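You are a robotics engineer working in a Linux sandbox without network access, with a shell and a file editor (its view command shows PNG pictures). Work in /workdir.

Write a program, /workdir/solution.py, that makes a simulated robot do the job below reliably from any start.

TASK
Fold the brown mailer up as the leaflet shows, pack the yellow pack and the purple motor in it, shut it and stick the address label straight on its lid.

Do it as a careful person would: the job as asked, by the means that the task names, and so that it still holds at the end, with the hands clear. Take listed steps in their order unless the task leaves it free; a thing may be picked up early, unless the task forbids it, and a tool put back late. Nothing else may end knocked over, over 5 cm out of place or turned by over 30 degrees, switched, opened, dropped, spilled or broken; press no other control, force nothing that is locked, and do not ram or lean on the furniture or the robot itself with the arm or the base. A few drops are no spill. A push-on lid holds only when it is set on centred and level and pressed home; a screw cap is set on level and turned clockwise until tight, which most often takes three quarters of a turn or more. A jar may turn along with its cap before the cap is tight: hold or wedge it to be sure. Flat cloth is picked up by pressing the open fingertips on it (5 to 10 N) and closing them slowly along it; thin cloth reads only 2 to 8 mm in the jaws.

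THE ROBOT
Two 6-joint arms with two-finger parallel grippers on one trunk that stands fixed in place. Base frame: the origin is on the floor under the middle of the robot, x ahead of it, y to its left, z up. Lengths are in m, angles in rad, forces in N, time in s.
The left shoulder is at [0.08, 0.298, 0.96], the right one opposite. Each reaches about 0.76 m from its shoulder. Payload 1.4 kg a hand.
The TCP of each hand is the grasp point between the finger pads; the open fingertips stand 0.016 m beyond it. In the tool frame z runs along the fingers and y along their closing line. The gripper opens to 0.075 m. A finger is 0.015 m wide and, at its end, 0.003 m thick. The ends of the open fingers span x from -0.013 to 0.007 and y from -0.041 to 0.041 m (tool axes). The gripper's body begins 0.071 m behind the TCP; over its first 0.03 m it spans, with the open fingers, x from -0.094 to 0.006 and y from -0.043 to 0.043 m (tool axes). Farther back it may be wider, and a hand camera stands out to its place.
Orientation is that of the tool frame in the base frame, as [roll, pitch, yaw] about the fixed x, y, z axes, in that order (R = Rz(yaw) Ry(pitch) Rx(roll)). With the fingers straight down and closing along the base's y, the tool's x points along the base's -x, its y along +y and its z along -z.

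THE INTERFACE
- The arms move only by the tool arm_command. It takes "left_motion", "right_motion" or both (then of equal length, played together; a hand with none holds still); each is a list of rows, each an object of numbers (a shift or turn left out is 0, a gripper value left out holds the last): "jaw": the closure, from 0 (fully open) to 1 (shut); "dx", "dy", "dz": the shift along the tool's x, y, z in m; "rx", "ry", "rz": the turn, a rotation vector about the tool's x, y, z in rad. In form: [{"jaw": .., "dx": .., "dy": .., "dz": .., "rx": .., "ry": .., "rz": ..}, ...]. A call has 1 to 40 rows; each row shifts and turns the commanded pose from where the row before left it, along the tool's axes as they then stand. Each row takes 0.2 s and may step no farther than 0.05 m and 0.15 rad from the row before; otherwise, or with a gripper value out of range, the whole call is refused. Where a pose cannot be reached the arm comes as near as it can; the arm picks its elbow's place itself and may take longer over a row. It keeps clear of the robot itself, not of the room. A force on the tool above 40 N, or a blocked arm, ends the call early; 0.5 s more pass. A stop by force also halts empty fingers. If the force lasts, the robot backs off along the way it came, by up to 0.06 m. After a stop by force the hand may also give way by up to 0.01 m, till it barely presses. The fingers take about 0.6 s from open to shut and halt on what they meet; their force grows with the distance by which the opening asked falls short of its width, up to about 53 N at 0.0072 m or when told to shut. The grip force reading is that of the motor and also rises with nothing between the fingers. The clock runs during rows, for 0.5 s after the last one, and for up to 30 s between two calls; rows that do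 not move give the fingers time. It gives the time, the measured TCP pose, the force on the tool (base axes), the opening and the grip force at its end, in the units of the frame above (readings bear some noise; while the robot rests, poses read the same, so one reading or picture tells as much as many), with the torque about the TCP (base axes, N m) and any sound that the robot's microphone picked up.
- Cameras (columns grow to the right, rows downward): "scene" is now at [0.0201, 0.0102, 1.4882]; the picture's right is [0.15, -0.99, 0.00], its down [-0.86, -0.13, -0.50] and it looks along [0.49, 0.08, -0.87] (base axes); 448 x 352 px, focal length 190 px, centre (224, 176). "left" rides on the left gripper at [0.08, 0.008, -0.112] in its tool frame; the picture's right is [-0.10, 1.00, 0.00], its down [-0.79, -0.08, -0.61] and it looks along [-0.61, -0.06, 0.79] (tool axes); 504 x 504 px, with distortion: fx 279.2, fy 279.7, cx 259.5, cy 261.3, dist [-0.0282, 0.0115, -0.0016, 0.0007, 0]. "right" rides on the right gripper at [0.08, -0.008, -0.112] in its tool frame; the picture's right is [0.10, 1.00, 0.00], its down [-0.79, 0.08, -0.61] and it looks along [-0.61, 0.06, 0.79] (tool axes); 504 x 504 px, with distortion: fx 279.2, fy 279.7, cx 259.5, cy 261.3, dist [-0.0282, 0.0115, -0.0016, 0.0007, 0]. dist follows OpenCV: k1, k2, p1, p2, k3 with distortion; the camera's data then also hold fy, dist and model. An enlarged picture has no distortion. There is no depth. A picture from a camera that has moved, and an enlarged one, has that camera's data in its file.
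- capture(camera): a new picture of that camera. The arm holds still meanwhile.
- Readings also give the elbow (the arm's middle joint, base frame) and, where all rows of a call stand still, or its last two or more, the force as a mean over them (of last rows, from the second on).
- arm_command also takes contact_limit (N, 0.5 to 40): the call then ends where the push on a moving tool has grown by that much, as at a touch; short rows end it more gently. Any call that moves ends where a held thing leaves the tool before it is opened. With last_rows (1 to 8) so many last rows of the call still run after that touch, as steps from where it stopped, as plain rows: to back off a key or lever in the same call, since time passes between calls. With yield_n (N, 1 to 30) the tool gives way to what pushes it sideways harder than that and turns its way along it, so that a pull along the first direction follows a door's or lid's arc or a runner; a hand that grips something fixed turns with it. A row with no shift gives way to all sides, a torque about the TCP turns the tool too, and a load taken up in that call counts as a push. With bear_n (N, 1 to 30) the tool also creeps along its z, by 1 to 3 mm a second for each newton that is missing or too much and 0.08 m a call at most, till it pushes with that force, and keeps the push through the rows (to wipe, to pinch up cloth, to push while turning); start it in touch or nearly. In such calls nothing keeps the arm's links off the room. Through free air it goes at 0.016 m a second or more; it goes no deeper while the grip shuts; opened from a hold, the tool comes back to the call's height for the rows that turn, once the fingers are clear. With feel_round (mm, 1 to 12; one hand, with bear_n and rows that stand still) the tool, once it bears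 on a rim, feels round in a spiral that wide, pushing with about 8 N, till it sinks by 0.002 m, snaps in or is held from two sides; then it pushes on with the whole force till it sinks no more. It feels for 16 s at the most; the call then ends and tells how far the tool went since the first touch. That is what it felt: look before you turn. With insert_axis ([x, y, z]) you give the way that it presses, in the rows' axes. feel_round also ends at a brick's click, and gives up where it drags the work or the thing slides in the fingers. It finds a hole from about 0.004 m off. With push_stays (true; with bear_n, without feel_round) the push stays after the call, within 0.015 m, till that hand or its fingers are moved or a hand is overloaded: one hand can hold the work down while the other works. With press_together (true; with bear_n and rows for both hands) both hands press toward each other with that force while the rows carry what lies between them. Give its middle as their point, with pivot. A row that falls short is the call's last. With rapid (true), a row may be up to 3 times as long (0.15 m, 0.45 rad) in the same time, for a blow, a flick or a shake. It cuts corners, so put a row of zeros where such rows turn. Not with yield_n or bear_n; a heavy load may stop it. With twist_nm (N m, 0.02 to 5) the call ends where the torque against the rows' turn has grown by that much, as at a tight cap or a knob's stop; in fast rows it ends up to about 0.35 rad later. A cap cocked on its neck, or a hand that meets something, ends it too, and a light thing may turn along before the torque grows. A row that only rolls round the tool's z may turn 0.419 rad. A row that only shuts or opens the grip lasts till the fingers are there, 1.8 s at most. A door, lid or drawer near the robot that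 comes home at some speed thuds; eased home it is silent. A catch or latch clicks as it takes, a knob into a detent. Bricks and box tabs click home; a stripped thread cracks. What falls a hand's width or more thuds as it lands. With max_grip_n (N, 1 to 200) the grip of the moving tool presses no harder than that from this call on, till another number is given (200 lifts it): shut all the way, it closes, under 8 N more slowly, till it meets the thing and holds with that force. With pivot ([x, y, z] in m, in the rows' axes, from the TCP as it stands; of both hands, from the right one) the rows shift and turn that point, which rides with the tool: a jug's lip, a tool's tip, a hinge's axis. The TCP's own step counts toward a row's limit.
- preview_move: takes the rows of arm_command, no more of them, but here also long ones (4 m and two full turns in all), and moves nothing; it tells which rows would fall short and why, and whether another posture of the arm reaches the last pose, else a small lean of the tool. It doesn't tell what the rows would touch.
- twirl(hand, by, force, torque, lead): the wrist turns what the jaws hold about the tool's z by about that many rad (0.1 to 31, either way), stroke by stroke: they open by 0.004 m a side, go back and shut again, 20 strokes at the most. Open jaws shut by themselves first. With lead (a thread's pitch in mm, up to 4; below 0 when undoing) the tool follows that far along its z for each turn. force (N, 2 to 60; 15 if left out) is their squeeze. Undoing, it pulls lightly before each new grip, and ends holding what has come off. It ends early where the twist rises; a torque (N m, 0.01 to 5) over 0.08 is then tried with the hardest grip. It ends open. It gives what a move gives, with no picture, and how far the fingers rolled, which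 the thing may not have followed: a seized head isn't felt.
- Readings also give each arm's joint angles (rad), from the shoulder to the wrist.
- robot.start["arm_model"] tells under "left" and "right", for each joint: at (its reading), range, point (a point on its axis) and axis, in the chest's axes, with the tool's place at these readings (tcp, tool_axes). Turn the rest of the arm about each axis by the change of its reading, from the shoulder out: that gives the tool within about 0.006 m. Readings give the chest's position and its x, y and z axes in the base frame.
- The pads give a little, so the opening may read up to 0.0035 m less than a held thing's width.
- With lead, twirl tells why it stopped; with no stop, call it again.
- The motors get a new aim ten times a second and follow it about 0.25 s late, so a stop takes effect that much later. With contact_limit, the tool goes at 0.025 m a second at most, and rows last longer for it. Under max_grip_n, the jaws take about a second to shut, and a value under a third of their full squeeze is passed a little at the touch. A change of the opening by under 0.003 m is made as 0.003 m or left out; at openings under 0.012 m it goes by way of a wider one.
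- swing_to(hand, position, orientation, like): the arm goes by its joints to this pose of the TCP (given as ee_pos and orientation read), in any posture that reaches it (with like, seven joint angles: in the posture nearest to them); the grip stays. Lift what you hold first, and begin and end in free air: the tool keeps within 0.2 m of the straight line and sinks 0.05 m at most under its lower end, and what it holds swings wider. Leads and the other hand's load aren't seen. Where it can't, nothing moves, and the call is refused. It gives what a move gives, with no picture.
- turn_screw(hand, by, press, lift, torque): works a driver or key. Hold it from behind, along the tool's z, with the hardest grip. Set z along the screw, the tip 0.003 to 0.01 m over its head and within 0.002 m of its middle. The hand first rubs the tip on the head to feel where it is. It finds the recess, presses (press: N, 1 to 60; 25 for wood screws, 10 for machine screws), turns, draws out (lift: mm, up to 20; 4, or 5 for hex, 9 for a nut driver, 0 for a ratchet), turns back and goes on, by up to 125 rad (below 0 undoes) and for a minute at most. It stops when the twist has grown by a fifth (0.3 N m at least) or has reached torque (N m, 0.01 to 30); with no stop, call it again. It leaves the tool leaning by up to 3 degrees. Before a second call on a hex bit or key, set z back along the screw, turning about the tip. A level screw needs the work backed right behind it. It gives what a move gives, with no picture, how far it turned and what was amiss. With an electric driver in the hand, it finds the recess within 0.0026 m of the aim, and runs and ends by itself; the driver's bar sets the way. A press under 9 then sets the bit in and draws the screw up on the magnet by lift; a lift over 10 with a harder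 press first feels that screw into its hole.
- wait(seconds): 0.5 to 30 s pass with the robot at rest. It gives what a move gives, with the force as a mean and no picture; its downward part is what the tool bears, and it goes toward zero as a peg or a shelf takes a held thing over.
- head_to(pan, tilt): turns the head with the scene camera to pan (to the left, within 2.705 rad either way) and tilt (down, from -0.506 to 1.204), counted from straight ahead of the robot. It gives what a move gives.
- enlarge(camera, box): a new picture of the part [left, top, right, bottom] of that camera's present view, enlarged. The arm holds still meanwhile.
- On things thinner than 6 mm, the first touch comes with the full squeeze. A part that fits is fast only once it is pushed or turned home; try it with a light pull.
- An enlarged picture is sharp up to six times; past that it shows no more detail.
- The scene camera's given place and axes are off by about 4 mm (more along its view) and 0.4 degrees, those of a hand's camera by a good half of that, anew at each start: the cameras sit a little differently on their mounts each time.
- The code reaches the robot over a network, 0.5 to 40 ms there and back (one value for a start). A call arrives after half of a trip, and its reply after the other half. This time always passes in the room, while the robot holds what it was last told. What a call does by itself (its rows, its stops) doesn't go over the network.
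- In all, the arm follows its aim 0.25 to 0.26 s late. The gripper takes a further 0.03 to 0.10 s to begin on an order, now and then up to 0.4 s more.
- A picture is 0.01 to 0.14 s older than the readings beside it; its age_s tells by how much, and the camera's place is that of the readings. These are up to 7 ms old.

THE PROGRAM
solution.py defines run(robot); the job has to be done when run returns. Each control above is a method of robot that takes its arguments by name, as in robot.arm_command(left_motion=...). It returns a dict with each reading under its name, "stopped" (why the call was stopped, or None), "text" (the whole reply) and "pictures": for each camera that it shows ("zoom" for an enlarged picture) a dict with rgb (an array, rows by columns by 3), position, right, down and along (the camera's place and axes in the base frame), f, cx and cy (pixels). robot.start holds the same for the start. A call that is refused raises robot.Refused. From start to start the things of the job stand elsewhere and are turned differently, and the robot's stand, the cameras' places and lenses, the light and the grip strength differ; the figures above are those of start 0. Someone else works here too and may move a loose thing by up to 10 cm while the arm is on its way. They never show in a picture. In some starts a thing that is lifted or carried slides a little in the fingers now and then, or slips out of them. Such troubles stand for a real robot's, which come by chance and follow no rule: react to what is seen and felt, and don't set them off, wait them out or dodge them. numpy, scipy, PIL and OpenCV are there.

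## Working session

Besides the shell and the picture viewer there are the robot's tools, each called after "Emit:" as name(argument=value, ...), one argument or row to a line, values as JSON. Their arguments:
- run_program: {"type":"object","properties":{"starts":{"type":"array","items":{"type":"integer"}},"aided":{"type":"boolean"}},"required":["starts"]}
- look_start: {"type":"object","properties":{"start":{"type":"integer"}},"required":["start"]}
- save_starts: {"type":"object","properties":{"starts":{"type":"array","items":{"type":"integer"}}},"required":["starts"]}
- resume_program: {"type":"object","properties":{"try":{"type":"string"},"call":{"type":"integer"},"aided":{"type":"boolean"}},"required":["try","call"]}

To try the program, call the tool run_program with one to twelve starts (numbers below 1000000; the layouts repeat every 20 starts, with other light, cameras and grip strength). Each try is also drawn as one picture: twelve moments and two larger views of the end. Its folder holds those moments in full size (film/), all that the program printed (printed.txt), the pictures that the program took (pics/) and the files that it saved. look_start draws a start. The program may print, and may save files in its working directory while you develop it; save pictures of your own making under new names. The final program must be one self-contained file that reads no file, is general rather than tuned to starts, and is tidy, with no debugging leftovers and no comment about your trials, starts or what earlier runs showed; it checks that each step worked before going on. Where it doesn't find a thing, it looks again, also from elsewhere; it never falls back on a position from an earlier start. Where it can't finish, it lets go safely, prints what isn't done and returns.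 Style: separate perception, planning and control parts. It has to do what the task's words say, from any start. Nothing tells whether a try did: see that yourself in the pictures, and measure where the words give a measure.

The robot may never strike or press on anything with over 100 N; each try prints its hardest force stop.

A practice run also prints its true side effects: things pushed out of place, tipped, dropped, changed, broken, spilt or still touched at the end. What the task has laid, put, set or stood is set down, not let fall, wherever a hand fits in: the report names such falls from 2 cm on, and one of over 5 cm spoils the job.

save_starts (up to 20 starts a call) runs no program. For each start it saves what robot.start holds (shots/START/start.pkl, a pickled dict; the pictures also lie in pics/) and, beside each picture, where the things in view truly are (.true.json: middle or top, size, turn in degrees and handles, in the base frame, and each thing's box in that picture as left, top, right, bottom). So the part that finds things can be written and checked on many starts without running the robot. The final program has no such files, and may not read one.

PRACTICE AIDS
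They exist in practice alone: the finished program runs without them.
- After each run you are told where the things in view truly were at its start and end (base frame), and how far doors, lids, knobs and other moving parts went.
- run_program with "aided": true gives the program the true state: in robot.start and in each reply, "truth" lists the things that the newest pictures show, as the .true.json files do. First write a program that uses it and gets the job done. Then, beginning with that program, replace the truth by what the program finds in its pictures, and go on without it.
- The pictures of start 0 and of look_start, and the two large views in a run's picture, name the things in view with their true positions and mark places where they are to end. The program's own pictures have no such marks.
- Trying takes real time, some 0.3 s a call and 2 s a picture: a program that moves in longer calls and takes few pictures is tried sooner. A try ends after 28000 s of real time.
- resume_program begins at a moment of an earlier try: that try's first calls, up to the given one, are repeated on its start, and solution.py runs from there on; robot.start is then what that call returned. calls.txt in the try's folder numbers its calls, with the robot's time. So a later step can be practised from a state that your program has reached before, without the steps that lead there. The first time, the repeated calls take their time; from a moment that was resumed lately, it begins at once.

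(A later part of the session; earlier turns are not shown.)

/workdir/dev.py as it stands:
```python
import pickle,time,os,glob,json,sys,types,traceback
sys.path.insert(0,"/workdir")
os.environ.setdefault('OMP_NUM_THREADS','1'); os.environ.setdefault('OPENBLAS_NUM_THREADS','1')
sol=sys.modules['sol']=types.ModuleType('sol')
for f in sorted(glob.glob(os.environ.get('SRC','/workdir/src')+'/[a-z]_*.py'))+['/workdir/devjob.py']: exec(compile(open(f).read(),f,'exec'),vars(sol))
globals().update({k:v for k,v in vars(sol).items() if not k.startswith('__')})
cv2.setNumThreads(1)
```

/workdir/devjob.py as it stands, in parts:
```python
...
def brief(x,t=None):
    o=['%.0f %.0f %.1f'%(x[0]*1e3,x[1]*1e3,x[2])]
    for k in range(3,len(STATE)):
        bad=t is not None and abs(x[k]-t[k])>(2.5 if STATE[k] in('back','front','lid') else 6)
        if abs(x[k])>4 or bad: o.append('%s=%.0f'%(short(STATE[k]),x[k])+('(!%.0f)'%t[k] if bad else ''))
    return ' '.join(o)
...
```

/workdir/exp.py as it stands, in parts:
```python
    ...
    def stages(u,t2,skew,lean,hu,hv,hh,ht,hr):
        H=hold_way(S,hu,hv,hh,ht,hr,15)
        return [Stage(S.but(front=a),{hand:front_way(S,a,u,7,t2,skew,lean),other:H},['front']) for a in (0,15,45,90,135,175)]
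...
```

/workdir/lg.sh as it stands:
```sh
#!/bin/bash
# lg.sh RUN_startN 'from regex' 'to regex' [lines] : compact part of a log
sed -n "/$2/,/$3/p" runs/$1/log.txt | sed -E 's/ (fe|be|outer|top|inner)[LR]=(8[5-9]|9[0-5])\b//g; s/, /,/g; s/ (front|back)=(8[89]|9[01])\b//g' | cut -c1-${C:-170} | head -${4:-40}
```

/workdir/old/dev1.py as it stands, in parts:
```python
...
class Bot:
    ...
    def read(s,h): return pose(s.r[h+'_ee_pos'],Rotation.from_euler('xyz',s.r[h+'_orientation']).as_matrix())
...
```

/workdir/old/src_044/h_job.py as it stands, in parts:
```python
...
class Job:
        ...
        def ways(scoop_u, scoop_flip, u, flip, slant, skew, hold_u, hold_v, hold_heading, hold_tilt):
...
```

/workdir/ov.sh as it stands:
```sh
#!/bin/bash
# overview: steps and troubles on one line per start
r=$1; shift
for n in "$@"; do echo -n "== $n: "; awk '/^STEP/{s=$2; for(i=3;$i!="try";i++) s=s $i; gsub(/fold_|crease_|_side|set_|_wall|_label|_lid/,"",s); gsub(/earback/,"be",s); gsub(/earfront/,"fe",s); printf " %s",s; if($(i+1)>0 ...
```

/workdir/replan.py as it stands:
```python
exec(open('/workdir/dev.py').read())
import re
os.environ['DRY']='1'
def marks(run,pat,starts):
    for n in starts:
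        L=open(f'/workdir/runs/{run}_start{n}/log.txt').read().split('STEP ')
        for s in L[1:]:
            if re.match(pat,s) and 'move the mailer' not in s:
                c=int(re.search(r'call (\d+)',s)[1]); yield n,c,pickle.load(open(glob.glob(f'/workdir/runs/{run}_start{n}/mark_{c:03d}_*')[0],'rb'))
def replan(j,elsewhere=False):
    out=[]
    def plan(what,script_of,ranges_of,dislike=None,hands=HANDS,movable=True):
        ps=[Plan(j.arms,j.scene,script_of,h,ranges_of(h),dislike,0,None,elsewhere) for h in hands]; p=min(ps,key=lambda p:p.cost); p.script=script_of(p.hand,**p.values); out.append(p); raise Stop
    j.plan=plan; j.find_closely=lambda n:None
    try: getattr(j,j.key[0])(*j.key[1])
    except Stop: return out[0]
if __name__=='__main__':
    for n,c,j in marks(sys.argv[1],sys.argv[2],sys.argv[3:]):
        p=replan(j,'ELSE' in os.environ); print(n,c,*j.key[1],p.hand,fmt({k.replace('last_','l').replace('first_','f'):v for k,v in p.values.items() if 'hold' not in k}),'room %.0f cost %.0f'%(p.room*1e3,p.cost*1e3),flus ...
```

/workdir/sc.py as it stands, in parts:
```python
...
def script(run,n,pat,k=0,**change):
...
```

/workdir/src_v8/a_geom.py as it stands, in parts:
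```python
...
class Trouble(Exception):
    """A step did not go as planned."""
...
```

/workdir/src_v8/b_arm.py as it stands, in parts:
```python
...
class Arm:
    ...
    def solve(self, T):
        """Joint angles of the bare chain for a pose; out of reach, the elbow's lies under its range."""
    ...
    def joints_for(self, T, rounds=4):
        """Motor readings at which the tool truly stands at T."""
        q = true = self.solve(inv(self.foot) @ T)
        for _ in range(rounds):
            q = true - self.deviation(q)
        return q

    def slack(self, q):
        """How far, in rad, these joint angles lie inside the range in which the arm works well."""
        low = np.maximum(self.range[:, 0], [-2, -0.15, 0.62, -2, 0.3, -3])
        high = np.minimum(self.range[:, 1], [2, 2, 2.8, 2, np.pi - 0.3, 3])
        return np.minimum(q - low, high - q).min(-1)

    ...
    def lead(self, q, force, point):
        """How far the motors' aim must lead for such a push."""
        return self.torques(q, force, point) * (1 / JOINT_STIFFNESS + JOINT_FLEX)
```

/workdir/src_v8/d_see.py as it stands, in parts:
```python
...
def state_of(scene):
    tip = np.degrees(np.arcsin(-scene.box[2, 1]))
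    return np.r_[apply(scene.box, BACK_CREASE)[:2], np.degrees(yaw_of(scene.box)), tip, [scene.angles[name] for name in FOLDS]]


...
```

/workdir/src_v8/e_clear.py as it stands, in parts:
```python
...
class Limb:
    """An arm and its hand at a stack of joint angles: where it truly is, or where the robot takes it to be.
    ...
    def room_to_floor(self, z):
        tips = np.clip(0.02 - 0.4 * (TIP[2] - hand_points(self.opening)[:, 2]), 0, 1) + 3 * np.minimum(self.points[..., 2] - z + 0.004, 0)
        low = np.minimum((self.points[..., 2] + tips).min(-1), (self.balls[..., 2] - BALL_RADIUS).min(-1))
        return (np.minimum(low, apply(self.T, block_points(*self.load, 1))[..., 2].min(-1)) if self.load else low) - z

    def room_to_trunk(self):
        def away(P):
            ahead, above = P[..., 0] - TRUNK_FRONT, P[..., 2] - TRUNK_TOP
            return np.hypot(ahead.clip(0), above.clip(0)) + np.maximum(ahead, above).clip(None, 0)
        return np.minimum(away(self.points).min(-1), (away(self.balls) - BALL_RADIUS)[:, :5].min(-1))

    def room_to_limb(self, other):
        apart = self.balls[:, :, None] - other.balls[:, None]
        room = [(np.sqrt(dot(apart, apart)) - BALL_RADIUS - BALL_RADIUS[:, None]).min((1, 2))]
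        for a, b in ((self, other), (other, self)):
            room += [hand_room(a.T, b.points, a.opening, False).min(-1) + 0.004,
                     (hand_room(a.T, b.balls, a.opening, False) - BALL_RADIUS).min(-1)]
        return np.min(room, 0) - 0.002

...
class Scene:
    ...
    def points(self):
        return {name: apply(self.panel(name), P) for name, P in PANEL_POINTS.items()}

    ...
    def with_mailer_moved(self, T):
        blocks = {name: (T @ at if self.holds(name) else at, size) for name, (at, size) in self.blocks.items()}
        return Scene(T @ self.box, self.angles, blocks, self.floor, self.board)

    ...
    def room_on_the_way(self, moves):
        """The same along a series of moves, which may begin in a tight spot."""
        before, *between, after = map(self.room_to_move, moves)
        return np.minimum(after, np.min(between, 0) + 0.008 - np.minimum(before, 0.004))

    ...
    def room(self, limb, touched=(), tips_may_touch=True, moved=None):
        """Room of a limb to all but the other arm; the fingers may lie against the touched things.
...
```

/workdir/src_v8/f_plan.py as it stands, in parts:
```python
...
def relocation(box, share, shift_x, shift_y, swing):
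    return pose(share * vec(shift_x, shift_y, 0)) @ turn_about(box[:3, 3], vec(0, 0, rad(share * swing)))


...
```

```bash
cd /workdir && cat > t21.py <<'E'
from replan import *
for n,c,j in marks('091','fold_ear back L',[53022]):
    S=j.scene; print(brief(state_of(S)))
    for sw in (-30,-45,-60,-75,-86):
      for dx,dy in ((0,0),(0,-0.04),(0.04,-0.04)):
        moves=[relocation(S.box,sh,np.array([dx]),np.array([dy]),np.array([sw])) for sh in np.linspace(0,1,9)]
        r=S.room_on_the_way(moves)[0]
        j.scene=S.with_mailer_moved(moves[-1][0]); p=replan(j)
        print(sw,dx,dy,'way %.0f'%(r*1e3),'room %.0f cost %.0f'%(p.room*1e3,p.cost*1e3),flush=True)
    break
E
time python t21.py
```

```text
437 48 -39.9 front=83 back=67 beL=-17 beR=-14
-30 0 0 way -21 room 10 cost 17
-30 0 -0.04 way -48 room 9 cost 15
-30 0.04 -0.04 way -44 room 8 cost 25
-45 0 0 way -28 room 9 cost 19
-45 0 -0.04 way -45 room 10 cost 22
-45 0.04 -0.04 way -48 room 9 cost 19
-60 0 0 way -27 room 8 cost 20
-60 0 -0.04 way -47 room 6 cost 25
-60 0.04 -0.04 way -44 room 6 cost 25
-75 0 0 way -25 room -0 cost 50
-75 0 -0.04 way -44 room 0 cost 50
-75 0.04 -0.04 way -44 room -29 cost 2000
-86 0 0 way -25 room -24 cost 290
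-86 0 -0.04 way -42 room -24 cost 332
-86 0.04 -0.04 way -43 room -36 cost 2000
real	1m46.759s
user	1m46.204s
sys	0m0.432s
```

```bash
cd /workdir && grep -n "def room_to_move" -B1 -A20 src/e_clear.py && C=200 ./lg.sh 091_start53022 'STEP crease_front' 'STEP fold_ear back R' 150 | grep -E 'STEP|look' | head -30; cat > t21.py <<'E'
from replan import *
for n,c,j in marks('091','fold_ear back L',[53022]):
    S=j.scene; print(brief(state_of(S)), S.board[:,:2], {k:v[0][:2,3] for k,v in S.blocks.items()})
    for sw in (-15,-30,-45,-60):
      print(sw)
      for dx in np.arange(-.08,.121,.04):
        dy=np.arange(-.12,.161,.02)
        moves=[relocation(S.box,sh,dx+0*dy,dy,sw+0*dy) for sh in np.linspace(0,1,9)]
        print('%4.0f'%(dx*1e3),np.int32(S.room_on_the_way(moves)*1e3))
    break
E
python t21.py
```

```text
187-
188:    def room_to_move(self, moved):
189-        """Room of the mailer to the things around it and to the board's rim after each of these moves."""
190-        things = np.vstack([block_points(*block) for name, block in self.blocks.items() if not self.holds(name)])
191-        corners = apply(moved, np.vstack([apply(self.panel(name), P) for name, P in PANEL_CORNERS.items()]))
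192-        return np.min([self.off_mailer(apply(inv(moved), things[things[:, 2] < self.floor + 0.005])).min(-1),
193-                       self.on_board(corners[:, :4]).min(-1), corners[..., 0].min(-1) - TRUNK_FRONT,
194-                       self.board[:, 0].max() + BEHIND_BOARD - corners[..., 0].max(-1)], 0)
195-
196-    def room_on_the_way(self, moves):
197-        """The same along a series of moves, which may begin in a tight spot."""
198-        before, *between, after = map(self.room_to_move, moves)
199-        return np.minimum(after, np.min(between, 0) + 0.008 - np.minimum(before, 0.004))
200-
201-    def placed(self, name, T):
202-        """The scene with a block at another pose, or without it."""
203-        blocks = {**self.blocks, name: (T, SIZES[name])}
204-        return Scene(self.box, self.angles, {k: block for k, block in blocks.items() if block[0] is not None}, self.floor, self.board)
205-
206-    def room(self, limb, touched=(), tips_may_touch=True, moved=None):
207-        """Room of a limb to all but the other arm; the fingers may lie against the touched things.
208-
STEP crease_front try 0 call 112 t=212
  look p120 483 45 -10.1 front=82 back=39  | pack 575 301 110 (-0 -1 -3) motor 335 330 91 (3 1 3) feeder 452 -241 -90 (0 2 -0)
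STEP crease_back try 0 call 121 t=251
  look p134 440 51 -40.4 front=83 back=35(!37) beR=5  | pack 575 301 110 (-1 -1 -3) motor 335 330 90 (3 0 3) feeder 452 -241 -90 (0 2 -0)
STEP crease_back try 0 call 135 t=287
  look p152 439 49 -39.8 front=85 back=85 beL=-14 beR=-14  | pack 574 301 109 (-1 -1 -5) motor 334 330 89 (3 1 1) feeder 452 -241 -90 (0 2 -0)
STEP set_back_wall 68 try 0 call 153 t=338
  look p164 437 48 -39.9 front=83 back=67 beL=-17 beR=-14  | pack 575 301 105 (0 -1 -8) motor 335 330 90 (3 0 3) feeder 452 -241 -90 (0 2 -0)
STEP fold_ear back L try 0 call 165 t=365
  look p176 436 46 -39.3 front=84 back=85 wingL=43 beR=-14 outerR=5 topR=-4 innerR=-5  | pack 574 301 109 (-2 -1 -5) motor 335 329 90 (3 -0 3) feeder 452 -241 -90 (0 2 -0)
STEP set_back_wall 68 try 1 call 177 t=416
  look p188 434 45 -39.2 front=84 back=66 outerL=4 wingL=43 beR=-13 outerR=6 topR=-5 innerR=-5  | pack 576 301 110 (-0 -1 -3) motor 334 330 89 (3 1 1) feeder 452 -241 -90 (0 2 -0)
STEP fold_ear back L try 1 call 189 t=444
  look p194 434 45 -39.2 front=84 back=66 outerL=5 wingL=43 beR=-14 outerR=6 topR=-5 innerR=-5  | pack 575 301 110 (-1 -1 -3) motor 334 330 88 (2 0 1) feeder 452 -241 -90 (0 2 -0)
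STEP fold_ear back L try 2 call 195 t=470
  look p206 434 43 -39.5 front=84 back=65 outerL=5 wingL=43 beR=-14 outerR=6 topR=-6 innerR=-6  | pack 575 301 110 (-1 -1 -3) motor 334 330 89 (3 1 1) feeder 452 -242 -90 (0 1 -0)
STEP fold_ear back R try 0 call 207 t=519
437 48 -39.9 front=83 back=67 beL=-17 beR=-14 [[ 0.279   0.4914]
 [ 0.2867 -0.3518]
 [ 0.6934 -0.3481]
 [ 0.6856  0.4952]] {'pack': array([0.5752, 0.3013]), 'motor': array([0.3347, 0.3295]), 'feeder': array([ 0.4519, -0.2412])}
-15
 -80 [-56 -54 -49 -49 -49 -49 -48 -48 -48 -48 -48 -47 -47 -47 -47]
 -40 [-54 -53 -50 -45 -39 -24  -8  -8  -8  -8  -8  -7  -7 -17 -33]
   0 [-52 -53 -49 -45 -36 -21  -8   6  22  21   1 -14 -26 -40 -48]
  40 [-55 -53 -51 -39 -27 -14  -3  10  27  21   1 -14 -26 -40 -47]
  80 [-51 -40 -28 -11   1  17  26  28  30  32  16   0 -16 -33 -34]
 120 [-19  -7   2  15  25  28  29  31  33  35  30  16   3 -10 -27]
-30
 -80 [-49 -48 -48 -46 -47 -38 -35 -35 -35 -35 -34 -34 -34 -34 -34]
 -40 [-51 -54 -48 -50 -43 -36 -23  -5   4   4 -11 -27 -42 -46 -49]
   0 [-57 -52 -53 -46 -48 -39 -21  -7  10   5 -11 -27 -42 -46 -49]
  40 [-50 -55 -49 -50 -44 -36 -23  -5  10  19   0 -19 -33 -36 -39]
  80 [-57 -53 -53 -45 -34 -26 -18  -7  10  23  14  -2  -7 -12 -24]
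 120 [-35 -27 -21 -10  -2  10  17  23  27  29  26   7  -8 -16 -26]
-45
 -80 [-47 -47 -47 -42 -39 -31 -21 -17 -16 -16 -16 -33 -43 -47 -51]
 -40 [-51 -48 -48 -48 -47 -47 -27  -8   1   5 -15 -33 -44 -47 -52]
   0 [-55 -53 -55 -50 -44 -41 -28 -10   0   9 -11 -28 -31 -39 -42]
  40 [-53 -51 -48 -49 -47 -47 -29 -10   2  12  10  -7  -9 -23 -27]
  80 [-56 -54 -54 -49 -43 -41 -28 -10   0  10  16  14  -1  -5 -21]
 120 [-52 -50 -47 -41 -35 -32 -28 -10   0   8   2  -3  -6  -9 -16]
-60
 -80 [-48 -48 -42 -40 -39 -31 -24 -24 -24 -24 -24 -32 -47 -45 -50]
 -40 [-52 -47 -45 -44 -41 -37 -24 -13  -2   3 -15 -20 -35 -37 -40]
   0 [-54 -54 -52 -52 -46 -43 -27 -11  -3   5   1  -2 -17 -24 -26]
  40 [-56 -53 -50 -47 -44 -44 -28 -13  -4   4  11   5   3  -8 -20]
  80 [-53 -51 -51 -52 -47 -44 -26 -12  -1  -3  -7  -9 -15 -15 -13]
 120 [-55 -54 -51 -48 -43 -44 -28 -12  -2 -14 -34 -41 -46 -48 -47]
```

```bash
cd /workdir && C=250 ./lg.sh 091_start53217 'STEP set_back_wall 68' 'STEP fold_ear back R' 60 | grep -v '^     [0-9]* c1[2-3]' | head -50; cat why.py | head -40
```

```text
STEP set_back_wall 68 try 0 call 125 t=254
  plan set the back wall's lean left hold_u=0.0354 hold_skew=-4.24 hold_flip=0.975 u=0.1 heading=361 tilt=52.7 roll=70.9 room 19 cost 16 3s 
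  look p136 473 -81 -29.5 front=75 back=74 feL=-13 beL=-21 feR=-9 beR=-8 outerR=4 innerR=-4  | pack 675 184 75 (-1 -1 6) motor 426 311 135 (2 -0 5) feeder 495 -371 -91 (-1 1 -1)
STEP fold_ear back L try 0 call 137 t=282
  plan fold the back_earL left hold_u=0.0309 hold_skew=8.09 hold_flip=0.536 heading=333 tilt=54 roll=80.7 last_heading=377 last_tilt=46.7 last_roll=136 turn_at=73.9 v=0.0687 room 6 cost 32 8s 
  plan fold the back_earL left hold_u=0.0329 hold_skew=10.7 hold_flip=0.649 heading=333 tilt=55.9 roll=82.2 last_heading=379 last_tilt=47.3 last_roll=142 turn_at=58.9 v=0.0687 room 8 cost 26 10s ELSEWHERE 489 -36 -39.9 fr
     1 c140 l o0 e[1,0,-2] F[0,0,0] r o36 e[0,-1,4] F[1,0,0] | 476 -84 -29.0 front=76 back=75 feL=-13 beL=-23 feR=-13 beR=-22
     2 c142 l o0 e[1,0,-2] F[0,0,1] r o3 e[-1,-1,2] F[0,0,0] | 476 -84 -29.0 front=74 back=75 feL=-13 beL=-23 feR=-13
     3 c143 l o0 e[1,0,-2] F[1,0,0] r o3 e[-1,-1,2] F[2,-1,12] | 476 -84 -29.0 back=75 feL=-13 beL=-23 feR=-13 beR=-22
   TEXT 144 arm_command ['stopped in row 5 (left hand): the force on the tool passed its limit at 40 N (the readings are from after the stop); the commanded pose is now the measured one']
  TROUBLE Trouble stopped in row 5 (left hand): the force on the tool passed its limit at 40 N (the readings are from after the stop); the commanded pose is now the measured one
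  look p156 474 -81 -29.7 front=85 back=75 feL=-13 beL=-22 feR=-10 beR=-8 outerR=6 topR=-5 innerR=-5  | pack 675 184 75 (-1 -1 6) motor 425 311 135 (1 0 5) feeder 495 -371 -91 (-1 1 -1)
STEP fold_ear back L try 1 call 157 t=327
  plan fold the back_earL left hold_u=0.034 hold_skew=10.3 hold_flip=0.952 heading=323 tilt=56.7 roll=54.1 last_heading=393 last_tilt=48 last_roll=212 turn_at=89.2 v=0.0664 room 5 cost 40 9s 
  plan fold the back_earL left hold_u=0.0322 hold_skew=13.9 hold_flip=0.897 heading=331 tilt=56.8 roll=82.7 last_heading=397 last_tilt=47.9 last_roll=200 turn_at=83 v=0.0677 room 9 cost 25 11s ELSEWHERE 503 -36 -42.3 fr
  plan move the mailer right u=-0.028 skew=0.00869 flip=0.462 room 19 cost 6 1s 
     1 c160 r o36 e[1,-2,1] F[0,0,0] | 477 -84 -29.0 front=87 back=76 feL=-13 beL=-23 feR=-13 beR=-22
     2 c162 r o2 e[2,-2,1] F[0,0,0] | 478 -85 -30.0 front=84 back=76 feL=-13 beL=-23 feR=-13 beR=-22
     7 c163 r o2 e[1,-2,1] F[2,0,0] | 505 -39 -42.0 front=85 back=76 feL=-13 beL=-22 feR=-13
     9 c164 r o36 e[-1,0,-1] F[3,0,-1] | 505 -39 -42.0 front=85 back=76 feL=-13 beL=-22 feR=-13
  TROUBLE Postponed 
  look p170 503 -37 -42.7 front=84 back=75 feL=-14 beL=-21 feR=-10 beR=-8 outerR=5 topR=-5 innerR=-5  | pack 675 184 75 (-1 -1 6) motor 426 311 135 (2 -0 5) feeder 495 -371 -91 (-1 1 -1)
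STEP fold_ear back L try 1 call 171 t=366
  plan fold the back_earL left hold_u=0.0322 hold_skew=13.9 hold_flip=0.897 heading=331 tilt=56.8 roll=82.7 last_heading=397 last_tilt=47.9 last_roll=200 turn_at=83 v=0.0677 room 8 cost 25 8s 
     1 c174 l o0 e[0,1,2] F[1,0,-1] r o36 e[3,-1,4] F[0,0,1] | 505 -39 -42.0 front=85 back=76 feL=-13 beL=-22 feR=-13 beR=-20
     2 c176 l o0 e[0,1,2] F[1,0,0] r o3 e[1,-1,4] F[1,0,2] | 506 -39 -42.0 front=84 back=76 feL=-13 beL=-22 feR=-13 beR=-20
     3 c177 l o0 e[0,1,2] F[0,0,0] r o3 e[2,-1,4] F[-3,-1,13] | 506 -39 -42.0 front=87 back=76 feL=-13 beL=-22 feR=-13 beR=-20
     22 c179 l o0 e[5,5,2] F[-1,1,0] r o3 e[2,-2,4] F[-1,-1,13] | 506 -40 -42.0 front=87 back=72 feL=-13 beL=165 feR=-13
     32 c180 l o0 e[0,-3,-1] F[0,0,0] r o36 e[-3,0,-2] F[-1,-1,-1] | 506 -40 -42.0 front=86 back=73 feL=-13 feR=-13
  look p182 504 -37 -42.8 front=85 back=72 feL=-14 feR=-10 beR=-8 outerR=4  | pack 675 184 75 (-1 -1 6) motor 426 311 131 (2 0 1) feeder 495 -371 -91 (-1 2 -1)
STEP fold_ear back R try 0 call 183 t=404
"""why.py START [markfile] : per-stage room of the next step's plan for both hands"""
__name__='x'
exec(open('/workdir/dry.py').read())
def explain(j,script):
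    o=[]
    for k,st in enumerate(script.stages):
        if not st.weighed: continue
        r={}; L={}
        for h,w in st.ways.items():
            a=j.arms[h]; q=a.joints_for(w.T); L[h]=Limb(a,q[None],w.opening)
            s=min(a.slack(q),a.slack(q+a.lead(q,w.force,w.point)),a.slack(a.solve(inv(a.foot)@w.T)))
            r[h[0]+'reach']=0.004+0.08*s; r[h[0]+'scene']=st.scene.room(L[h],st.touched[h])[0]; r[h[0]+'own']=np.min(w.room)
        if len(L)==2: r['arms']=L['left'].room_to_limb(L['right'])[0]
        t=' '.join('%s=%.0f'%(n,v*1e3) for n,v in r.items() if v<0.01)
        if t: o.append('%d: %s'%(k,t))
    print('   ','; '.join(o))
def plan(what,script_of,ranges_of,dislike=None,hands=HANDS,movable=True):
    for h in hands:
        p=Plan(j.arms,j.scene,script_of,h,ranges_of(h),dislike,0,None); print(what,h,fmt(p.values),'room %.0f cost %.0f'%(p.room*1e3,p.cost*1e3)); explain(j,script_of(h,**p.values))
    raise Stop
j=dry_job(int(sys.argv[1]))
if len(sys.argv)>2:
    m=pickle.load(open(glob.glob(sys.argv[2] if sys.argv[2][0]=='/' else '/workdir/'+sys.argv[2])[0],'rb')); j.scene,j.done,j.attempts=m.scene,m.done,m.attempts; j.arms.update(m.arms)
j.plan=plan
try: f,a,_=j.next_step(); f(*a)
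except Stop: pass
```

```bash
cd /workdir && cat > expl.py <<'E'
from replan import *
def explain(j,script,lim=0.012):
    o=[]
    for k,st in enumerate(script.stages):
        if not st.weighed: continue
        r={}; L={}
        for h,w in st.ways.items():
            a=j.arms[h]; q=a.joints_for(w.T); L[h]=Limb(a,q[None],w.opening)
            s=min(a.slack(q),a.slack(q+a.lead(q,w.force,w.point)),a.slack(a.solve(inv(a.foot)@w.T)))
            r[h[0]+'reach']=0.004+0.08*s; r[h[0]+'scene']=st.scene.room(L[h],st.touched[h])[0]; r[h[0]+'own']=np.min(w.room); r[h[0]+'floor']=L[h].room_to_floor(st.scene.floor)[0]; r[h[0]+'trunk']=L[h].room_to_trunk()[0]
        if len(L)==2: r['arms']=L['left'].room_to_limb(L['right'])[0]
        t=' '.join('%s=%.0f'%(n,v*1e3) for n,v in r.items() if v<lim)
        if t: o.append('%d: %s'%(k,t))
    print('   ','; '.join(o))
E
cat > t22.py <<'E'
from expl import *
for n,c,j in marks('091','fold_ear back L',[53217]):
    p=replan(j); print(fmt(p.values)); explain(j,p.script,0.02)
    for k,st in enumerate(p.script.stages[:14]):
        if st.step:
            w=st.ways['left']; print(k,deg(j.arms['left'].joints_for(w.T)).round(),(w.T[:3,3]*1e3).round())
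    break
E
python t22.py; sed -n '140,150p' runs/091_start53217/calls.txt | cut -c1-300; sed -n 1,75p src/e_clear.py
```

```text
hold_u=0.0309 hold_skew=8.09 hold_flip=0.536 heading=333 tilt=54 roll=80.7 last_heading=377 last_tilt=46.7 last_roll=136 turn_at=73.9 v=0.0687
    4: lscene=11 lown=8 lfloor=11 rscene=18; 5: lscene=20 lown=10 rscene=18; 6: lown=10 rscene=18; 7: lown=10 rscene=18; 8: lown=18 rscene=18; 9: lown=18 rscene=18; 10: lown=18 rscene=18; 11: lscene=19 rscene=18; 12: lscene=18 rscene=18; 13: lscene=18 rscene=18; 14: rscene=18; 15: lscene=9 rscene=18; 16: lscene=19 rscene=18; 17: lscene=18 rscene=18; 18: lscene=6 rscene=18; 19: lscene=18 rscene=18; 20: lscene=18 rscene=18 arms=16; 21: lscene=18 rscene=18 arms=16; 22: lscene=15 rscene=18 arms=17; 23: lscene=15 rscene=18 arms=17; 28: rscene=18
0 [ 31.  33. 142. -40.  70. -86.] [395.  65. 785.]
1 [ 31.  33. 142. -40.  70. -86.] [395.  65. 785.]
2 [ 31.  33. 142. -40.  70. -86.] [395.  65. 785.]
3 [ 31.  33. 142. -40.  70. -86.] [395.  65. 785.]
4 [ 35.  45. 129. -41.  73. -84.] [422.  25. 750.]
5 [ 41.  42. 136. -45.  78. -80.] [380.   9. 758.]
8 [ 48.  40. 134. -42.  87. -72.] [363. -13. 763.]
11 [ 54.  40. 128. -34.  99. -61.] [358. -35. 767.]
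140 307.1 s arm_command
141 308.4 s arm_command
142 309.4 s wait
143 310.8 s arm_command
144 312.2 s arm_command
145 313.1 s arm_command
146 314.6 s arm_command
147 316.1 s arm_command
148 316.8 s arm_command
149 317.7 s arm_command
150 319.0 s arm_command


# ======================================================================================
# Planning: room for the arms
# ======================================================================================
TIP = np.array([0, 0, 0.016])
FULL_OPENING, FINGER_END, FINGER_LENGTH, FINGER_SPREAD, FINGER_WEDGE = 0.075, 0.003, 0.087, 0.8, 0.30
# Balls that cover the wrist and the forearm: how far along the link from the knuckle, how far off it, radius.
WRIST_BALLS = np.array([(0.076, -0.004, 0.032), (0.069, 0.077, 0.03), (0.04, 0.045, 0.028)])
FOREARM_BALLS = np.array([(-0.005, 0, 0.046), (0.04, 0.012, 0.037), (0.088, 0.028, 0.052), (0.14, 0.03, 0.046),
                          (0.19, 0.02, 0.048), (0.243, 0.019, 0.072)])
BALL_RADIUS = np.r_[WRIST_BALLS[:, 2], FOREARM_BALLS[:, 2]]
TRUNK_FRONT, TRUNK_TOP = 0.17, 0.865
BEHIND_BOARD = 0.05        # the leaflet stands this far behind the board
PLENTY, WANTED_ROOM = 0.03, 0.02


def coordinates(T, P):
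    """The x, y and z that points have in the frames of a stack of poses."""
    into = np.float32(inv(T)[..., :3, :])
    return np.moveaxis(into[..., :3] @ np.float32(np.swapaxes(P, -1, -2)) + into[..., 3:], -2, 0)


def hand_room(T, P, opening, tips_may_touch=True):
    """Room between points and a hand at these poses."""
    x, y, z = coordinates(T, P)
    y, s = np.abs(y), 0.016 - z
    across = y - np.float32(opening / 2)
    room = np.maximum(np.maximum(np.maximum(-s, s - FINGER_LENGTH), x - 0.007),
                      np.maximum((-0.01 - FINGER_SPREAD * s - x) * 0.73, np.maximum((across - FINGER_END - FINGER_WEDGE * s) * 0.96, -across)))
    if tips_may_touch:
        room += np.clip(0.014 - 0.3 * s, 0, 0.014) * (1 + np.maximum(room, 0) / 0.004)
    behind = s > (0.055 if tips_may_touch else 0)
    x, y, s = x[behind], y[behind], s[behind]
    body = np.maximum(np.maximum(np.abs(x + 0.044) - 0.05, y - 0.044), np.abs(s - 0.102) - 0.015)
    housing = np.maximum(np.sqrt((x + 0.044) ** 2 + y * y) - 0.032, np.abs(s - 0.16) - 0.05)
    camera = np.sqrt((x - 0.082) ** 2 + y * y + (s - 0.132) ** 2) - 0.026
    stalk = np.maximum(np.sqrt(y * y + (s - 0.136) ** 2) - 0.012, np.abs(x - 0.03) - 0.05)
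    room[behind] = np.min([room[behind], body, housing, camera, stalk], 0)
    return room


def finger_corners(opening, s):
    """The outer corners of both fingers, s behind their ends."""
    return [(0.007 - k * (0.017 + FINGER_SPREAD * s), sign * (opening / 2 + FINGER_END + FINGER_WEDGE * s), 0.016 - s)
            for k in (0, 1) for sign in (-1, 1)]


def hand_parts(opening):
    """The corners of each finger and of the hand's body."""
    fingers = np.array(finger_corners(opening, 0) + finger_corners(opening, FINGER_LENGTH))
    fingers = np.vstack([fingers, np.clip(fingers, (-1, -opening / 2 - 1e-6, -1), (1, opening / 2 + 1e-6, 1))])
    return fingers[fingers[:, 1] < 0], fingers[fingers[:, 1] > 0], block((-0.094, -0.048, -0.13), (0.006, 0.048, -0.071))


def hand_points(opening):
    """Points on the surface of a hand, in the tool frame."""
    P = [p for s in (0, 0.02, 0.04, 0.06, 0.08) for p in finger_corners(opening, s)]
    P += [(x, y, z) for x in (-0.094, -0.044, 0.006) for y in (-0.044, 0, 0.044) for z in (-0.071, -0.101)]
    P += [(0.032 * cos(a) - 0.044, 0.032 * sin(a), z) for a in range(0, 360, 60) for z in (-0.13, -0.17)]
    P += [(0.082 + 0.017 * a, 0.02 * b, -0.116 + 0.017 * c) for a in (-1, 1) for b in (-1, 1) for c in (-1, 1)]
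    return np.array(P + [(0.02, 0, -0.12), (0.05, 0, -0.12)])


class Limb:
    """An arm and its hand at a stack of joint angles: where it truly is, or where the robot takes it to be.

    The load is a block in the tool frame."""

    def __init__(self, arm, q, opening, truly=True, load=None):
        self.q, self.opening, self.load = q, opening, load
        foot = arm.foot if truly else np.eye(4)
        T, P, A = arm.chain(q + arm.deviation(q) if truly else q)
        self.T = foot @ T
        elbow, knuckle, wrist, across = P[:, 2], P[:, 3], P[:, 4], A[:, 1]
```

```bash
cd /workdir && sed -n 75,112p src/e_clear.py; cat src/g_moves.py | sed -n 1,60p; cat > t22.py <<'E'
from expl import *
for n,c,j in marks('091','fold_ear back L',[53217]):
    p=replan(j); print(j.scene.floor)
    for k,st in enumerate(p.script.stages[:14]):
        if st.step:
            w=st.ways['left']; L=Limb(j.arms['left'],j.arms['left'].joints_for(w.T)[None],0); z=(L.points[0,:,2]-j.scene.floor)*1e3; print(k,z[:20].round(),z[20:].min(),z[20:].argmin()+20)
    break
E
python t22.py
```

```text
        elbow, knuckle, wrist, across = P[:, 2], P[:, 3], P[:, 4], A[:, 1]
        ahead, back = (wrist - knuckle) / WRIST, (elbow - knuckle) / FOREARM
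        self.balls = apply(foot, knuckle[:, None] + np.hstack([
            WRIST_BALLS[:, :2] @ np.stack([ahead, np.cross(ahead, across)], 1),
            FOREARM_BALLS[:, :2] @ np.stack([back, np.cross(across, back)], 1)]))
        self.points = apply(self.T, hand_points(opening))

    def carried(self, T):
        limb = copy.copy(self)
        limb.T, limb.balls, limb.points = T @ self.T, apply(T, self.balls), apply(T, self.points)
        return limb

    def room_to_points(self, P, tips_may_touch=True):
        room = np.full(len(self.q), PLENTY)
        if self.load and len(P):
            room = np.minimum(room, block_room(self.T @ self.load[0], self.load[1], P))
        near = P[((P > self.points.min(0).min(0) - PLENTY) & (P < self.points.max(0).max(0) + PLENTY)).all(1)]
        if len(near):
            room = np.minimum(room, hand_room(self.T, near, self.opening, tips_may_touch).min(-1))
        for k in np.flatnonzero(self.balls[..., 2].min(0) - BALL_RADIUS - PLENTY < P[:, 2].max(initial=0)):
            ball = self.balls[:, k]
            room = np.minimum(room, np.sqrt(np.abs((dot(P, P) - 2 * ball @ P.T).min(1) + dot(ball, ball))) - BALL_RADIUS[k])
        return room

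    def room_to_floor(self, z):
        tips = np.clip(0.02 - 0.4 * (TIP[2] - hand_points(self.opening)[:, 2]), 0, 1) + 3 * np.minimum(self.points[..., 2] - z + 0.004, 0)
        low = np.minimum((self.points[..., 2] + tips).min(-1), (self.balls[..., 2] - BALL_RADIUS).min(-1))
        return (np.minimum(low, apply(self.T, block_points(*self.load, 1))[..., 2].min(-1)) if self.load else low) - z

    def room_to_trunk(self):
        def away(P):
            ahead, above = P[..., 0] - TRUNK_FRONT, P[..., 2] - TRUNK_TOP
            return np.hypot(ahead.clip(0), above.clip(0)) + np.maximum(ahead, above).clip(None, 0)
        return np.minimum(away(self.points).min(-1), (away(self.balls) - BALL_RADIUS)[:, :5].min(-1))

    def room_to_limb(self, other):
        apart = self.balls[:, :, None] - other.balls[:, None]
        room = [(np.sqrt(dot(apart, apart)) - BALL_RADIUS - BALL_RADIUS[:, None]).min((1, 2))]


# ======================================================================================
# Planning: the ways of the fingertips, in the frame of the mailer
# ======================================================================================
TIP_HALF_WIDTH = 0.007
SET_SHARE = 0.56           # of the angle at which a crease is held for some seconds, it keeps this share
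SHUT_FINGERS = np.array([p for s in np.arange(0, 0.081, 0.005) for p in finger_corners(0, s)]) - TIP
LID_AND_WINGS = both_halves([(0.126, 0.11), (0.126, 0.28)])
FRONT_AND_EARS = both_halves([(0.127, -0.1165), (0.127, -0.05)])
BLANK_BARS = both_halves([(0.218, -0.046), (0.218, 0.046)]), both_halves([(0.066, -0.1165), (0.066, 0.27)])
PUSHED_EDGES = np.array([[(side * u, v, 0), (side * out_u, out_v, 0)] for side in (-1, 1) for u, v, out_u, out_v in (
    (0.07, -0.1165, 0, -1), (0.1272, -0.085, 1, 0), (0.195, -0.047, 0, -1), (0.195, 0.047, 0, 1), (0.128, 0.176, 1, 0), (0.067, 0.245, 1, 0))])

# Of each item: where it is gripped, its widths there, the quarter turns between grips, the squeeze, points that the
# fingers keep off, a point on its top, the turn after which it looks the same, where it is set down in the mailer
# (u, v, yaw), the play in that yaw, and the span of u in which it may end.
ITEMS = {"pack": dict(grip=(0, 0, 0.004), widths=np.array([0.04, 0.056]), every=1, squeeze=9, spared=[(0, 0, -0.1)],
                      top=0.013 * Z, alike=180, seat=(0.02, 0.004, 90), turns=(0, 0), span=np.array([0.028, 0.041])),
         "motor": dict(grip=(0.019, 0, -0.007), widths=np.array([0.026, 0.026]), every=2, squeeze=30,
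                       spared=[(0, y, z) for y in (-0.019, 0.019) for z in (-0.01, 0.002)] + [(-0.026, 0, 0.018)],
                       top=0.002 * Z - 0.012 * X, alike=0, seat=(-0.025, 0.004, -90), turns=(-180, 180), span=np.array([-0.031, -0.015]))}
LABEL_SEAT = pose([0.008, 0.001, 0.0665])


def tip_reach(R, direction, opening=0.0):
    """How far the fingertips stand out from their middle in a direction."""
    return TIP_HALF_WIDTH * np.abs(dot(R[..., 0], direction)) + (opening / 2 + FINGER_END) * np.abs(dot(R[..., 1], direction))


def pad(R, opening, direction):
    """The end of the pad that faces in this direction."""
    return vec(0, -np.sign(dot(R[..., 1], direction)) * opening / 2, TIP[2])


def straddling(box, u, v, heading, tilt, opening=0.06):
    """Both fingertips set on the flat card, apart, so that it can neither slide nor turn."""
    R = aim(heading, tilt, heading + 180)
    return way(box, vec(u, v, CARD / 2 + tip_reach(R, Z)), R, opening)


def scooping(scene, u, R, opening, squeeze, lift, depth):
    """A pad, with the axes R (base frame), against the front wall's free edge, which friction carries round the back crease."""
    edge = apply(scene.panel("front"), vec(u, -0.1165, 0))
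    along = unit(apply(scene.panel("front"), -0.1165 * Y) - apply(scene.box, BACK_CREASE))
    return way(np.eye(4), edge - CARD / 3 * Z, R, opening, pad(R, opening, np.cross(Z, scene.box[:3, 0])) - depth * Z,
               lift * np.cross(along, scene.box[:3, 0]) - squeeze * along)


def sweeping(frame, outline, u, v, R, push=0.0, parts=()):
    """Shut fingers with the axes R (base frame) against the outer face of a panel that lies at this frame.

    Of the parts of the panel, they should touch the first and stay off the others."""
    R = frame[:3, :3].T @ R
    P = vec(u, v, 0)[..., None, :] + SHUT_FINGERS @ np.swapaxes(R, -1, -2)
    reach = [(P[..., 2] - np.maximum(beyond(part, P), 0)).max(-1) for part in (outline, *parts)]
    w = way(frame, vec(u, v, -reach[0] - CARD / 2), R, force=vec(0, 0, push))
    w.room = 0.009 + 1.5 * (reach[1] - np.max(reach[2:], 0)) if parts else PLENTY
    return w

0.7418571122083164
0 [ 30.  35.  34.  39.  37.  51.  45.  59.  44.  67.  56.  79.  51.  84.  67.  99.  58. 100.  78. 120.] 49.696859403043135 32
1 [ 30.  35.  34.  39.  37.  51.  45.  59.  44.  67.  56.  79.  51.  84.  67.  99.  58. 100.  78. 120.] 49.696859403043135 32
2 [ 30.  35.  34.  39.  37.  51.  45.  59.  44.  67.  56.  79.  51.  84.  67.  99.  58. 100.  78. 120.] 49.696859403043135 32
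3 [ 30.  35.  34.  39.  37.  51.  45.  59.  44.  67.  56.  79.  51.  84.  67.  99.  58. 100.  78. 120.] 49.696859403043135 32
4 [-5. -1. -1.  3.  2. 16. 10. 24.  9. 32. 21. 44. 16. 49. 32. 64. 23. 65. 43. 84.] 14.436776130249962 32
5 [ 3.  7.  7. 11. 10. 24. 18. 31. 17. 40. 29. 52. 24. 56. 39. 72. 31. 73. 50. 92.] 22.19260453146854 32
8 [ 7. 12. 12. 16. 15. 28. 23. 37. 22. 45. 34. 57. 29. 61. 46. 78. 37. 78. 57. 98.] 28.347980891251012 32
11 [ 11.  15.  16.  20.  19.  32.  28.  41.  27.  49.  41.  63.  35.  66.  53.  84.  43.  83.  65. 105.] 35.004793555647005 32
```

```bash
cd /workdir && sed -n 583,668p src/i_steps.py; C=230 ./lg.sh 091_start53001 'STEP pack pack' 'STEP pack motor' 60 | grep -v '^     [0-9]* c' | head -30
```

```text
                tips, u, v = apply(put.T, TIP), scene.box[:3, 0], scene.box[:3, 1]
                put = Way(turn_about(tips, -v * rad(15)) @ put.T, width + 0.01).moved(0.0185 * u + 0.002 * Z)
                s.add(put, step=0.006)
            s.add(put.moved(0.08 * Z), step=0.015, pause=0, grip=200)
            s.via(scene=scene.placed(name, goal @ pose(0.015 * (inside and name == "pack") * -Y)))
            s.add(holding(start, lean, 0), None, rest, step=None)
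            return s

        script = self.plan("move the " + name, script_of, lambda hand: dict(
            quarter=(0, 3.99), tilt=(-58, 58), lean=(-22, 22), turn=turns, about=(-1, 1)),
            lambda lean, tilt, turn, **_: 5e-4 * abs(lean) + 3e-5 * abs(tilt) + 3e-5 * abs(turn), ["left"], False)
        try:
            self.perform(script)
        except Trouble:
            if self.hands.holds_something(script.hand):
                grip, _, lifted = (stage.ways[script.hand] for stage in script.stages[2:5])
                self.hands.travel({script.hand: lifted}, rest, script.stages[5].load)
                self.hands.go(script.hand, lifted.moved(-0.02 * Z), grip, step=0.005)
            self.scene = scene
            raise

    def took(self, script, name, width):
        """Checks the grip on an item; where it is wider than was planned, so will the jaws open to let go."""
        self.gripped(script.hand, name)()
        for w in {stage.ways[script.hand] for stage in script.stages if stage.ways[script.hand].opening}:
            w.opening = min(w.opening + max(self.hands.opening(script.hand) - width, 0), FULL_OPENING)

    def nudge(self, name):
        """Sets the fingertips on an item that lies in the mailer and draws it to its place."""
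        scene, item = self.scene, ITEMS[name]
        start = inv(scene.box) @ scene.blocks[name][0]
        goal = pose([item["span"].mean(), 0.002, start[2, 3]], rot(Z * np.copysign(np.pi / 2, yaw_of(start))))

        def script_of(hand, flip, tilt):
            on, there = (straddling(scene.box @ T @ pose(item["top"] - CARD / 2 * Z), 0, 0, 90 + 90 * np.sign(flip), tilt, 0.022) for T in (start, goal))
            s = Script(hand, scene.placed(name, None))
            s.add(on.moved(0.07 * Z))
            s.add(on.moved(0.003 * Z), step=0.012, pause=0)
            s.via(on.pushing(-5 * Z), pause=0)
            s.add(there.pushing(2 * unit(scene.box[:3, :3] @ (goal - start)[:3, 3]) - 5 * Z), step=0.004, pause=0.5)
            s.via(there)
            s.add(there.moved(0.07 * Z))
            s.via(scene=scene.placed(name, scene.box @ goal))
            return s

        self.perform(self.plan("shift the " + name, script_of, lambda hand: dict(flip=(-1, 1), tilt=(-48, 48)),
                               lambda tilt, **_: 1e-4 * abs(tilt), movable=False))

    def park(self, name):
        """Sets an item down where the left hand reaches it well and it is in the way of nothing."""
        self.find_closely(name)
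        scene, (low, high) = self.scene, np.sort(self.scene.board, 0)[[0, -1]]
        P = np.stack(np.meshgrid(*np.linspace(low, high, 60).T[:2], scene.floor + (SIZES[name][2] - CARD) / 2), -1).reshape(-1, 3)
        others = cdist(P, [T[:3, 3] for other, (T, _) in scene.blocks.items() if other != name]).min(1)
        reach = np.linalg.norm((P - self.arms["left"].base)[:, :2], axis=1)
        short = [0.17 - scene.off_mailer(P), 3 * (0.05 - scene.on_board(P)), 3 * (0.11 - others),
                 2 * (np.abs(reach - 0.36) - 0.06), 2 * (TRUNK_FRONT + 0.21 - P[:, 0])]
        self.move_item(name, pose(P[np.argmin(np.maximum(short, 0).sum(0) - 0.02 * P[:, 1])], scene.box[:3, :3] @ rot(Z * rad(ITEMS[name]["seat"][2]))),
                       (-70, 70), False)

    def pack(self, name):
        """Brings the mailer to where it can be filled, shut and labelled, and puts an item in."""
        move = making_way(self.scene, name, (self.eyes.whole.T[:3, 3], self.arms["left"].base + 0.6 * Z), 0.055 + 0.025 * self.attempt)
        if move is not None and self.relocations[name, self.attempt] < 2:
            self.relocations[name, self.attempt] += 1
            with suppress(NoRoom):
                self.carry(move)
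                raise Postponed
        self.find_closely(name)
        u, v, yaw = ITEMS[name]["seat"]
        try:
            self.move_item(name, self.scene.box @ pose([u, v, (CARD + SIZES[name][2]) / 2], rot(Z * rad(yaw))), ITEMS[name]["turns"], True)
        except NoRoom:
            self.let_go()
            self.clear_view()
            self.park(name)

    # ---- the lid ---------------------------------------------------------------------
    def fold_tuck(self, top=92):
        """Takes the tuck flap in the jaws and turns it over about its crease, bearing down on the upright lid."""
        scene = self.scene
        start = scene.angles["tuck"]

        def script_of(hand, u, slant, flip, reach):
            def at(angle, load=0.0):
                then = scene.but(tuck=angle)
STEP pack pack try 0 call 311 t=655
  plan move the mailer left u=-0.028 skew=-4.43 flip=0.366 room 19 cost 2 1s 
  TROUBLE Postponed 
  look p324 530 -38 -89.8 lid=5 wingR=-5  | pack 551 143 60 (-3 -2 1) motor 593 307 1 (3 -2 -1) feeder 488 -378 -90 (0 2 -0)
STEP pack pack try 0 call 325 t=677
  close p326 pack 553 144 58 (-1 -2 -1) motor 593 307 1 (3 -2 -1) feeder 488 -378 -90 (0 2 -0)
  plan move the pack left quarter=3.75 tilt=27.5 lean=2.47 turn=0 about=-0.559 room -2 cost 172 1s 
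  confirm 0.03 p330
  TROUBLE Trouble the jaws missed the pack
  look p343 506 -41 -96.1 lid=5(!0) wingR=-5  | pack 550 143 63 (-2 -3 4) motor 593 307 2 (3 -3 0) feeder 487 -378 -90 (-0 2 -0)
STEP pack pack try 1 call 344 t=703
  plan move the mailer right u=-0.028 skew=2.42 flip=-0.665 room 19 cost 2 1s 
  TROUBLE Postponed 
  look p357 549 -60 -89.8 lid=4(!0) wingR=-5  | pack 549 144 68 (-3 -2 8) motor 593 307 2 (2 -3 0) feeder 488 -378 -90 (0 1 -0)
STEP pack pack try 1 call 358 t=723
  close p359 pack 549 144 59 (-2 -2 -0) motor 593 307 2 (2 -3 0) feeder 488 -378 -90 (0 1 -0)
  plan move the pack left quarter=2.85 tilt=35.7 lean=22 turn=0 about=-0.319 room -0 cost 69 1s 
  confirm 0.08 p363
  look p384 549 -61 -89.9 lid=4(!0) wingR=-6  | packIN 30 12 95 (2 -0 -1) motor 593 307 1 (3 -2 -1) feeder 488 -378 -90 (0 2 -0)
STEP pack motor try 0 call 385 t=759
```

```bash
cd /workdir && cat > rooms.py <<'E'
import glob,re,sys,collections
R=collections.defaultdict(list)
for f in sorted(sum([glob.glob(f'/workdir/runs/{r}_*/log.txt') for r in sys.argv[1:]],[])):
    S=open(f).read().split('STEP ')[1:]
    for k,s in enumerate(S):
        P=[l for l in s.split('\n') if l.startswith('  plan') and 'ELSEWHERE' not in l]
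        if not P: continue
        m=re.match(r'  plan (.*?) (left|right) .*room (-?\d+) cost',P[-1]); t=re.search(r'TROUBLE (Trouble.*)',s)
        name=s.split(' try')[0]; again=any(x.startswith(name+' try') for x in S[k+1:k+3]) and 'mailer' not in m[1] and 'NoRoom' not in s
        R[m[1]].append((int(m[3]),f.split('start')[1].split('/')[0],'T' if t else 'a' if again else ''))
for w,L in R.items():
    L.sort(); print(w,len(L),'med',L[len(L)//2][0],'|',' '.join('%d%s(%s)'%(r,t,int(n)%20) for r,n,t in L if r<6 or t=='T')[:260])
E
python rooms.py 086 088 089 091
```

```text
raise the front wall 54 med 6 | 0(16) 0(16) 0(16) 1(4) 2(8) 2(12) 2(14) 2(5) 3(1) 4(4) 4(4) 4(12) 4(12) 5(8) 5(18) 5(1) 5(3) 5(9) 5(13) 5(14) 5(1) 5(3) 5(18) 5(4) 6T(5) 6T(5) 7T(5) 10T(2) 11T(2) 15T(2)
fold the front wall 48 med 15 | 
fold the back wall 48 med 14 | -12(2) 4(17) 4(17)
set the back wall's lean 100 med 19 | 
move the mailer 264 med 19 | -5T(19)
fold the back_earL 51 med 9 | -6(2) -1(2) -1a(2) 4(17) 6T(17)
fold the back_earR 52 med 9 | 
fold the front_earL 47 med 17 | 
fold the front_earR 47 med 16 | 
roll the side wall 94 med 11 | 5(14) 5(17) 11T(5)
seat the side wall 141 med 17 | 
move the pack 67 med 6 | -2a(0) -2T(1) 0a(0) 0(18) 0(7) 0(1) 1(18) 2a(0) 2a(0) 2a(0) 2a(0) 2a(0) 4(14) 4T(7) 5(2) 5(19) 6T(5) 6T(5) 6T(8) 6T(0) 7T(0)
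move the motor 55 med 7 | 0(4) 0(3) 3a(5) 3a(3) 4(14) 4(19) 9T(13)
fold the wingL 49 med 16 | 
fold the wingR 45 med 6 | 3(4) 3a(4) 5(10)
fold the tuck flap 44 med 14 | 
shut the lid 55 med 16 | 9T(10) 13T(19) 13T(4) 16T(1) 16T(3) 16T(18) 17T(15) 25T(14)
stick the label on 44 med 14 | 3(10) 4a(3) 4a(3)
press the label on 42 med 18 | 
shift the pack 12 med 3 | -12(1) -3(1) 3(5) 3(12) 3(14) 3(17) 3(10)
shift the motor 16 med 9 | -12(1) -12(1) -12(3) -10(3) -5(13) -5(13) -5(13)
turn the blank 4 med 9 | 
flatten the wingR 6 med 19 | 
flatten the wingL 1 med 17 | 
```

```bash
cd /workdir && for r in 086 088 089 091; do for d in runs/${r}_*; do n=${d##*start}; ./ov.sh $r $n | sed -E 's/^(== [0-9]+):.* seat[LR] (packpack.*) wingL.*/\1 \2/' | grep -E '^== [0-9]+ packpack' | grep -E '#|\[' | cut -c1-260; done; done
```

```text
== 40245 packpack~ packpack[stopped in row 8 (left hand): the held] packpack#1@398[stopped in row 5 (left hand): the held] packpack#2@422 packmotor packmotor#1@473 mislaypack nudgepack mislaymotor nudgemotor
== 40368 packpack~ packpack[stopped in row 4 (left hand): the held] packpack#1@331 packmotor
== 40757 packpack~ packpack packpack#1@361 packmotor mislaypack nudgepack mislaymotor nudgemotor
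== 41099 packpack~ packpack packpack#1@369 packmotor
== 51159 packpack~ packpack packpack#1@373 packmotor
== 51183 packpack~ packpack packmotor~ packmotor packmotor#1@376~ packmotor#1@390
== 51004 packpack~ packpack packmotor packmotor#1@365
== 52045 packpack~ packpack packmotor~ packmotor packmotor#1@392[the motor has been moved] packmotor#1@404
== 52087 packpack~ packpack[stopped in row 8 (left hand): the held] packpack#1@358~ packpack#1@372 packmotor~ packmotor wingL wingR
== 52153 packpack packmotor[stopped in row 9 (left hand): the held] packmotor#1@378~ packmotor#1@392 nudgemotor[no room to shift the motor] nudgemotor#1@424[no room to shift the motor] nudgemotor#2@430 wingL wingR
== 52217 packpack~ packpack[the pack has been moved] packpack packpack#1@404 packmotor
== 53001 packpack~ packpack[the jaws missed the pack] packpack#1@344~ packpack#1@358 packmotor~ packmotor
== 53068 packpack~ packpack[the pack has been moved] packpack packmotor
== 53179 packpack~ packpack packpack#1@376 packmotor wingL wingR
== 53217 packpack~ packpack packpack#1@383 packmotor
== 53224 packpack~ packpack packmotor packmotor#1@359 wingL wingR~ wingR wingL#1@424~
```

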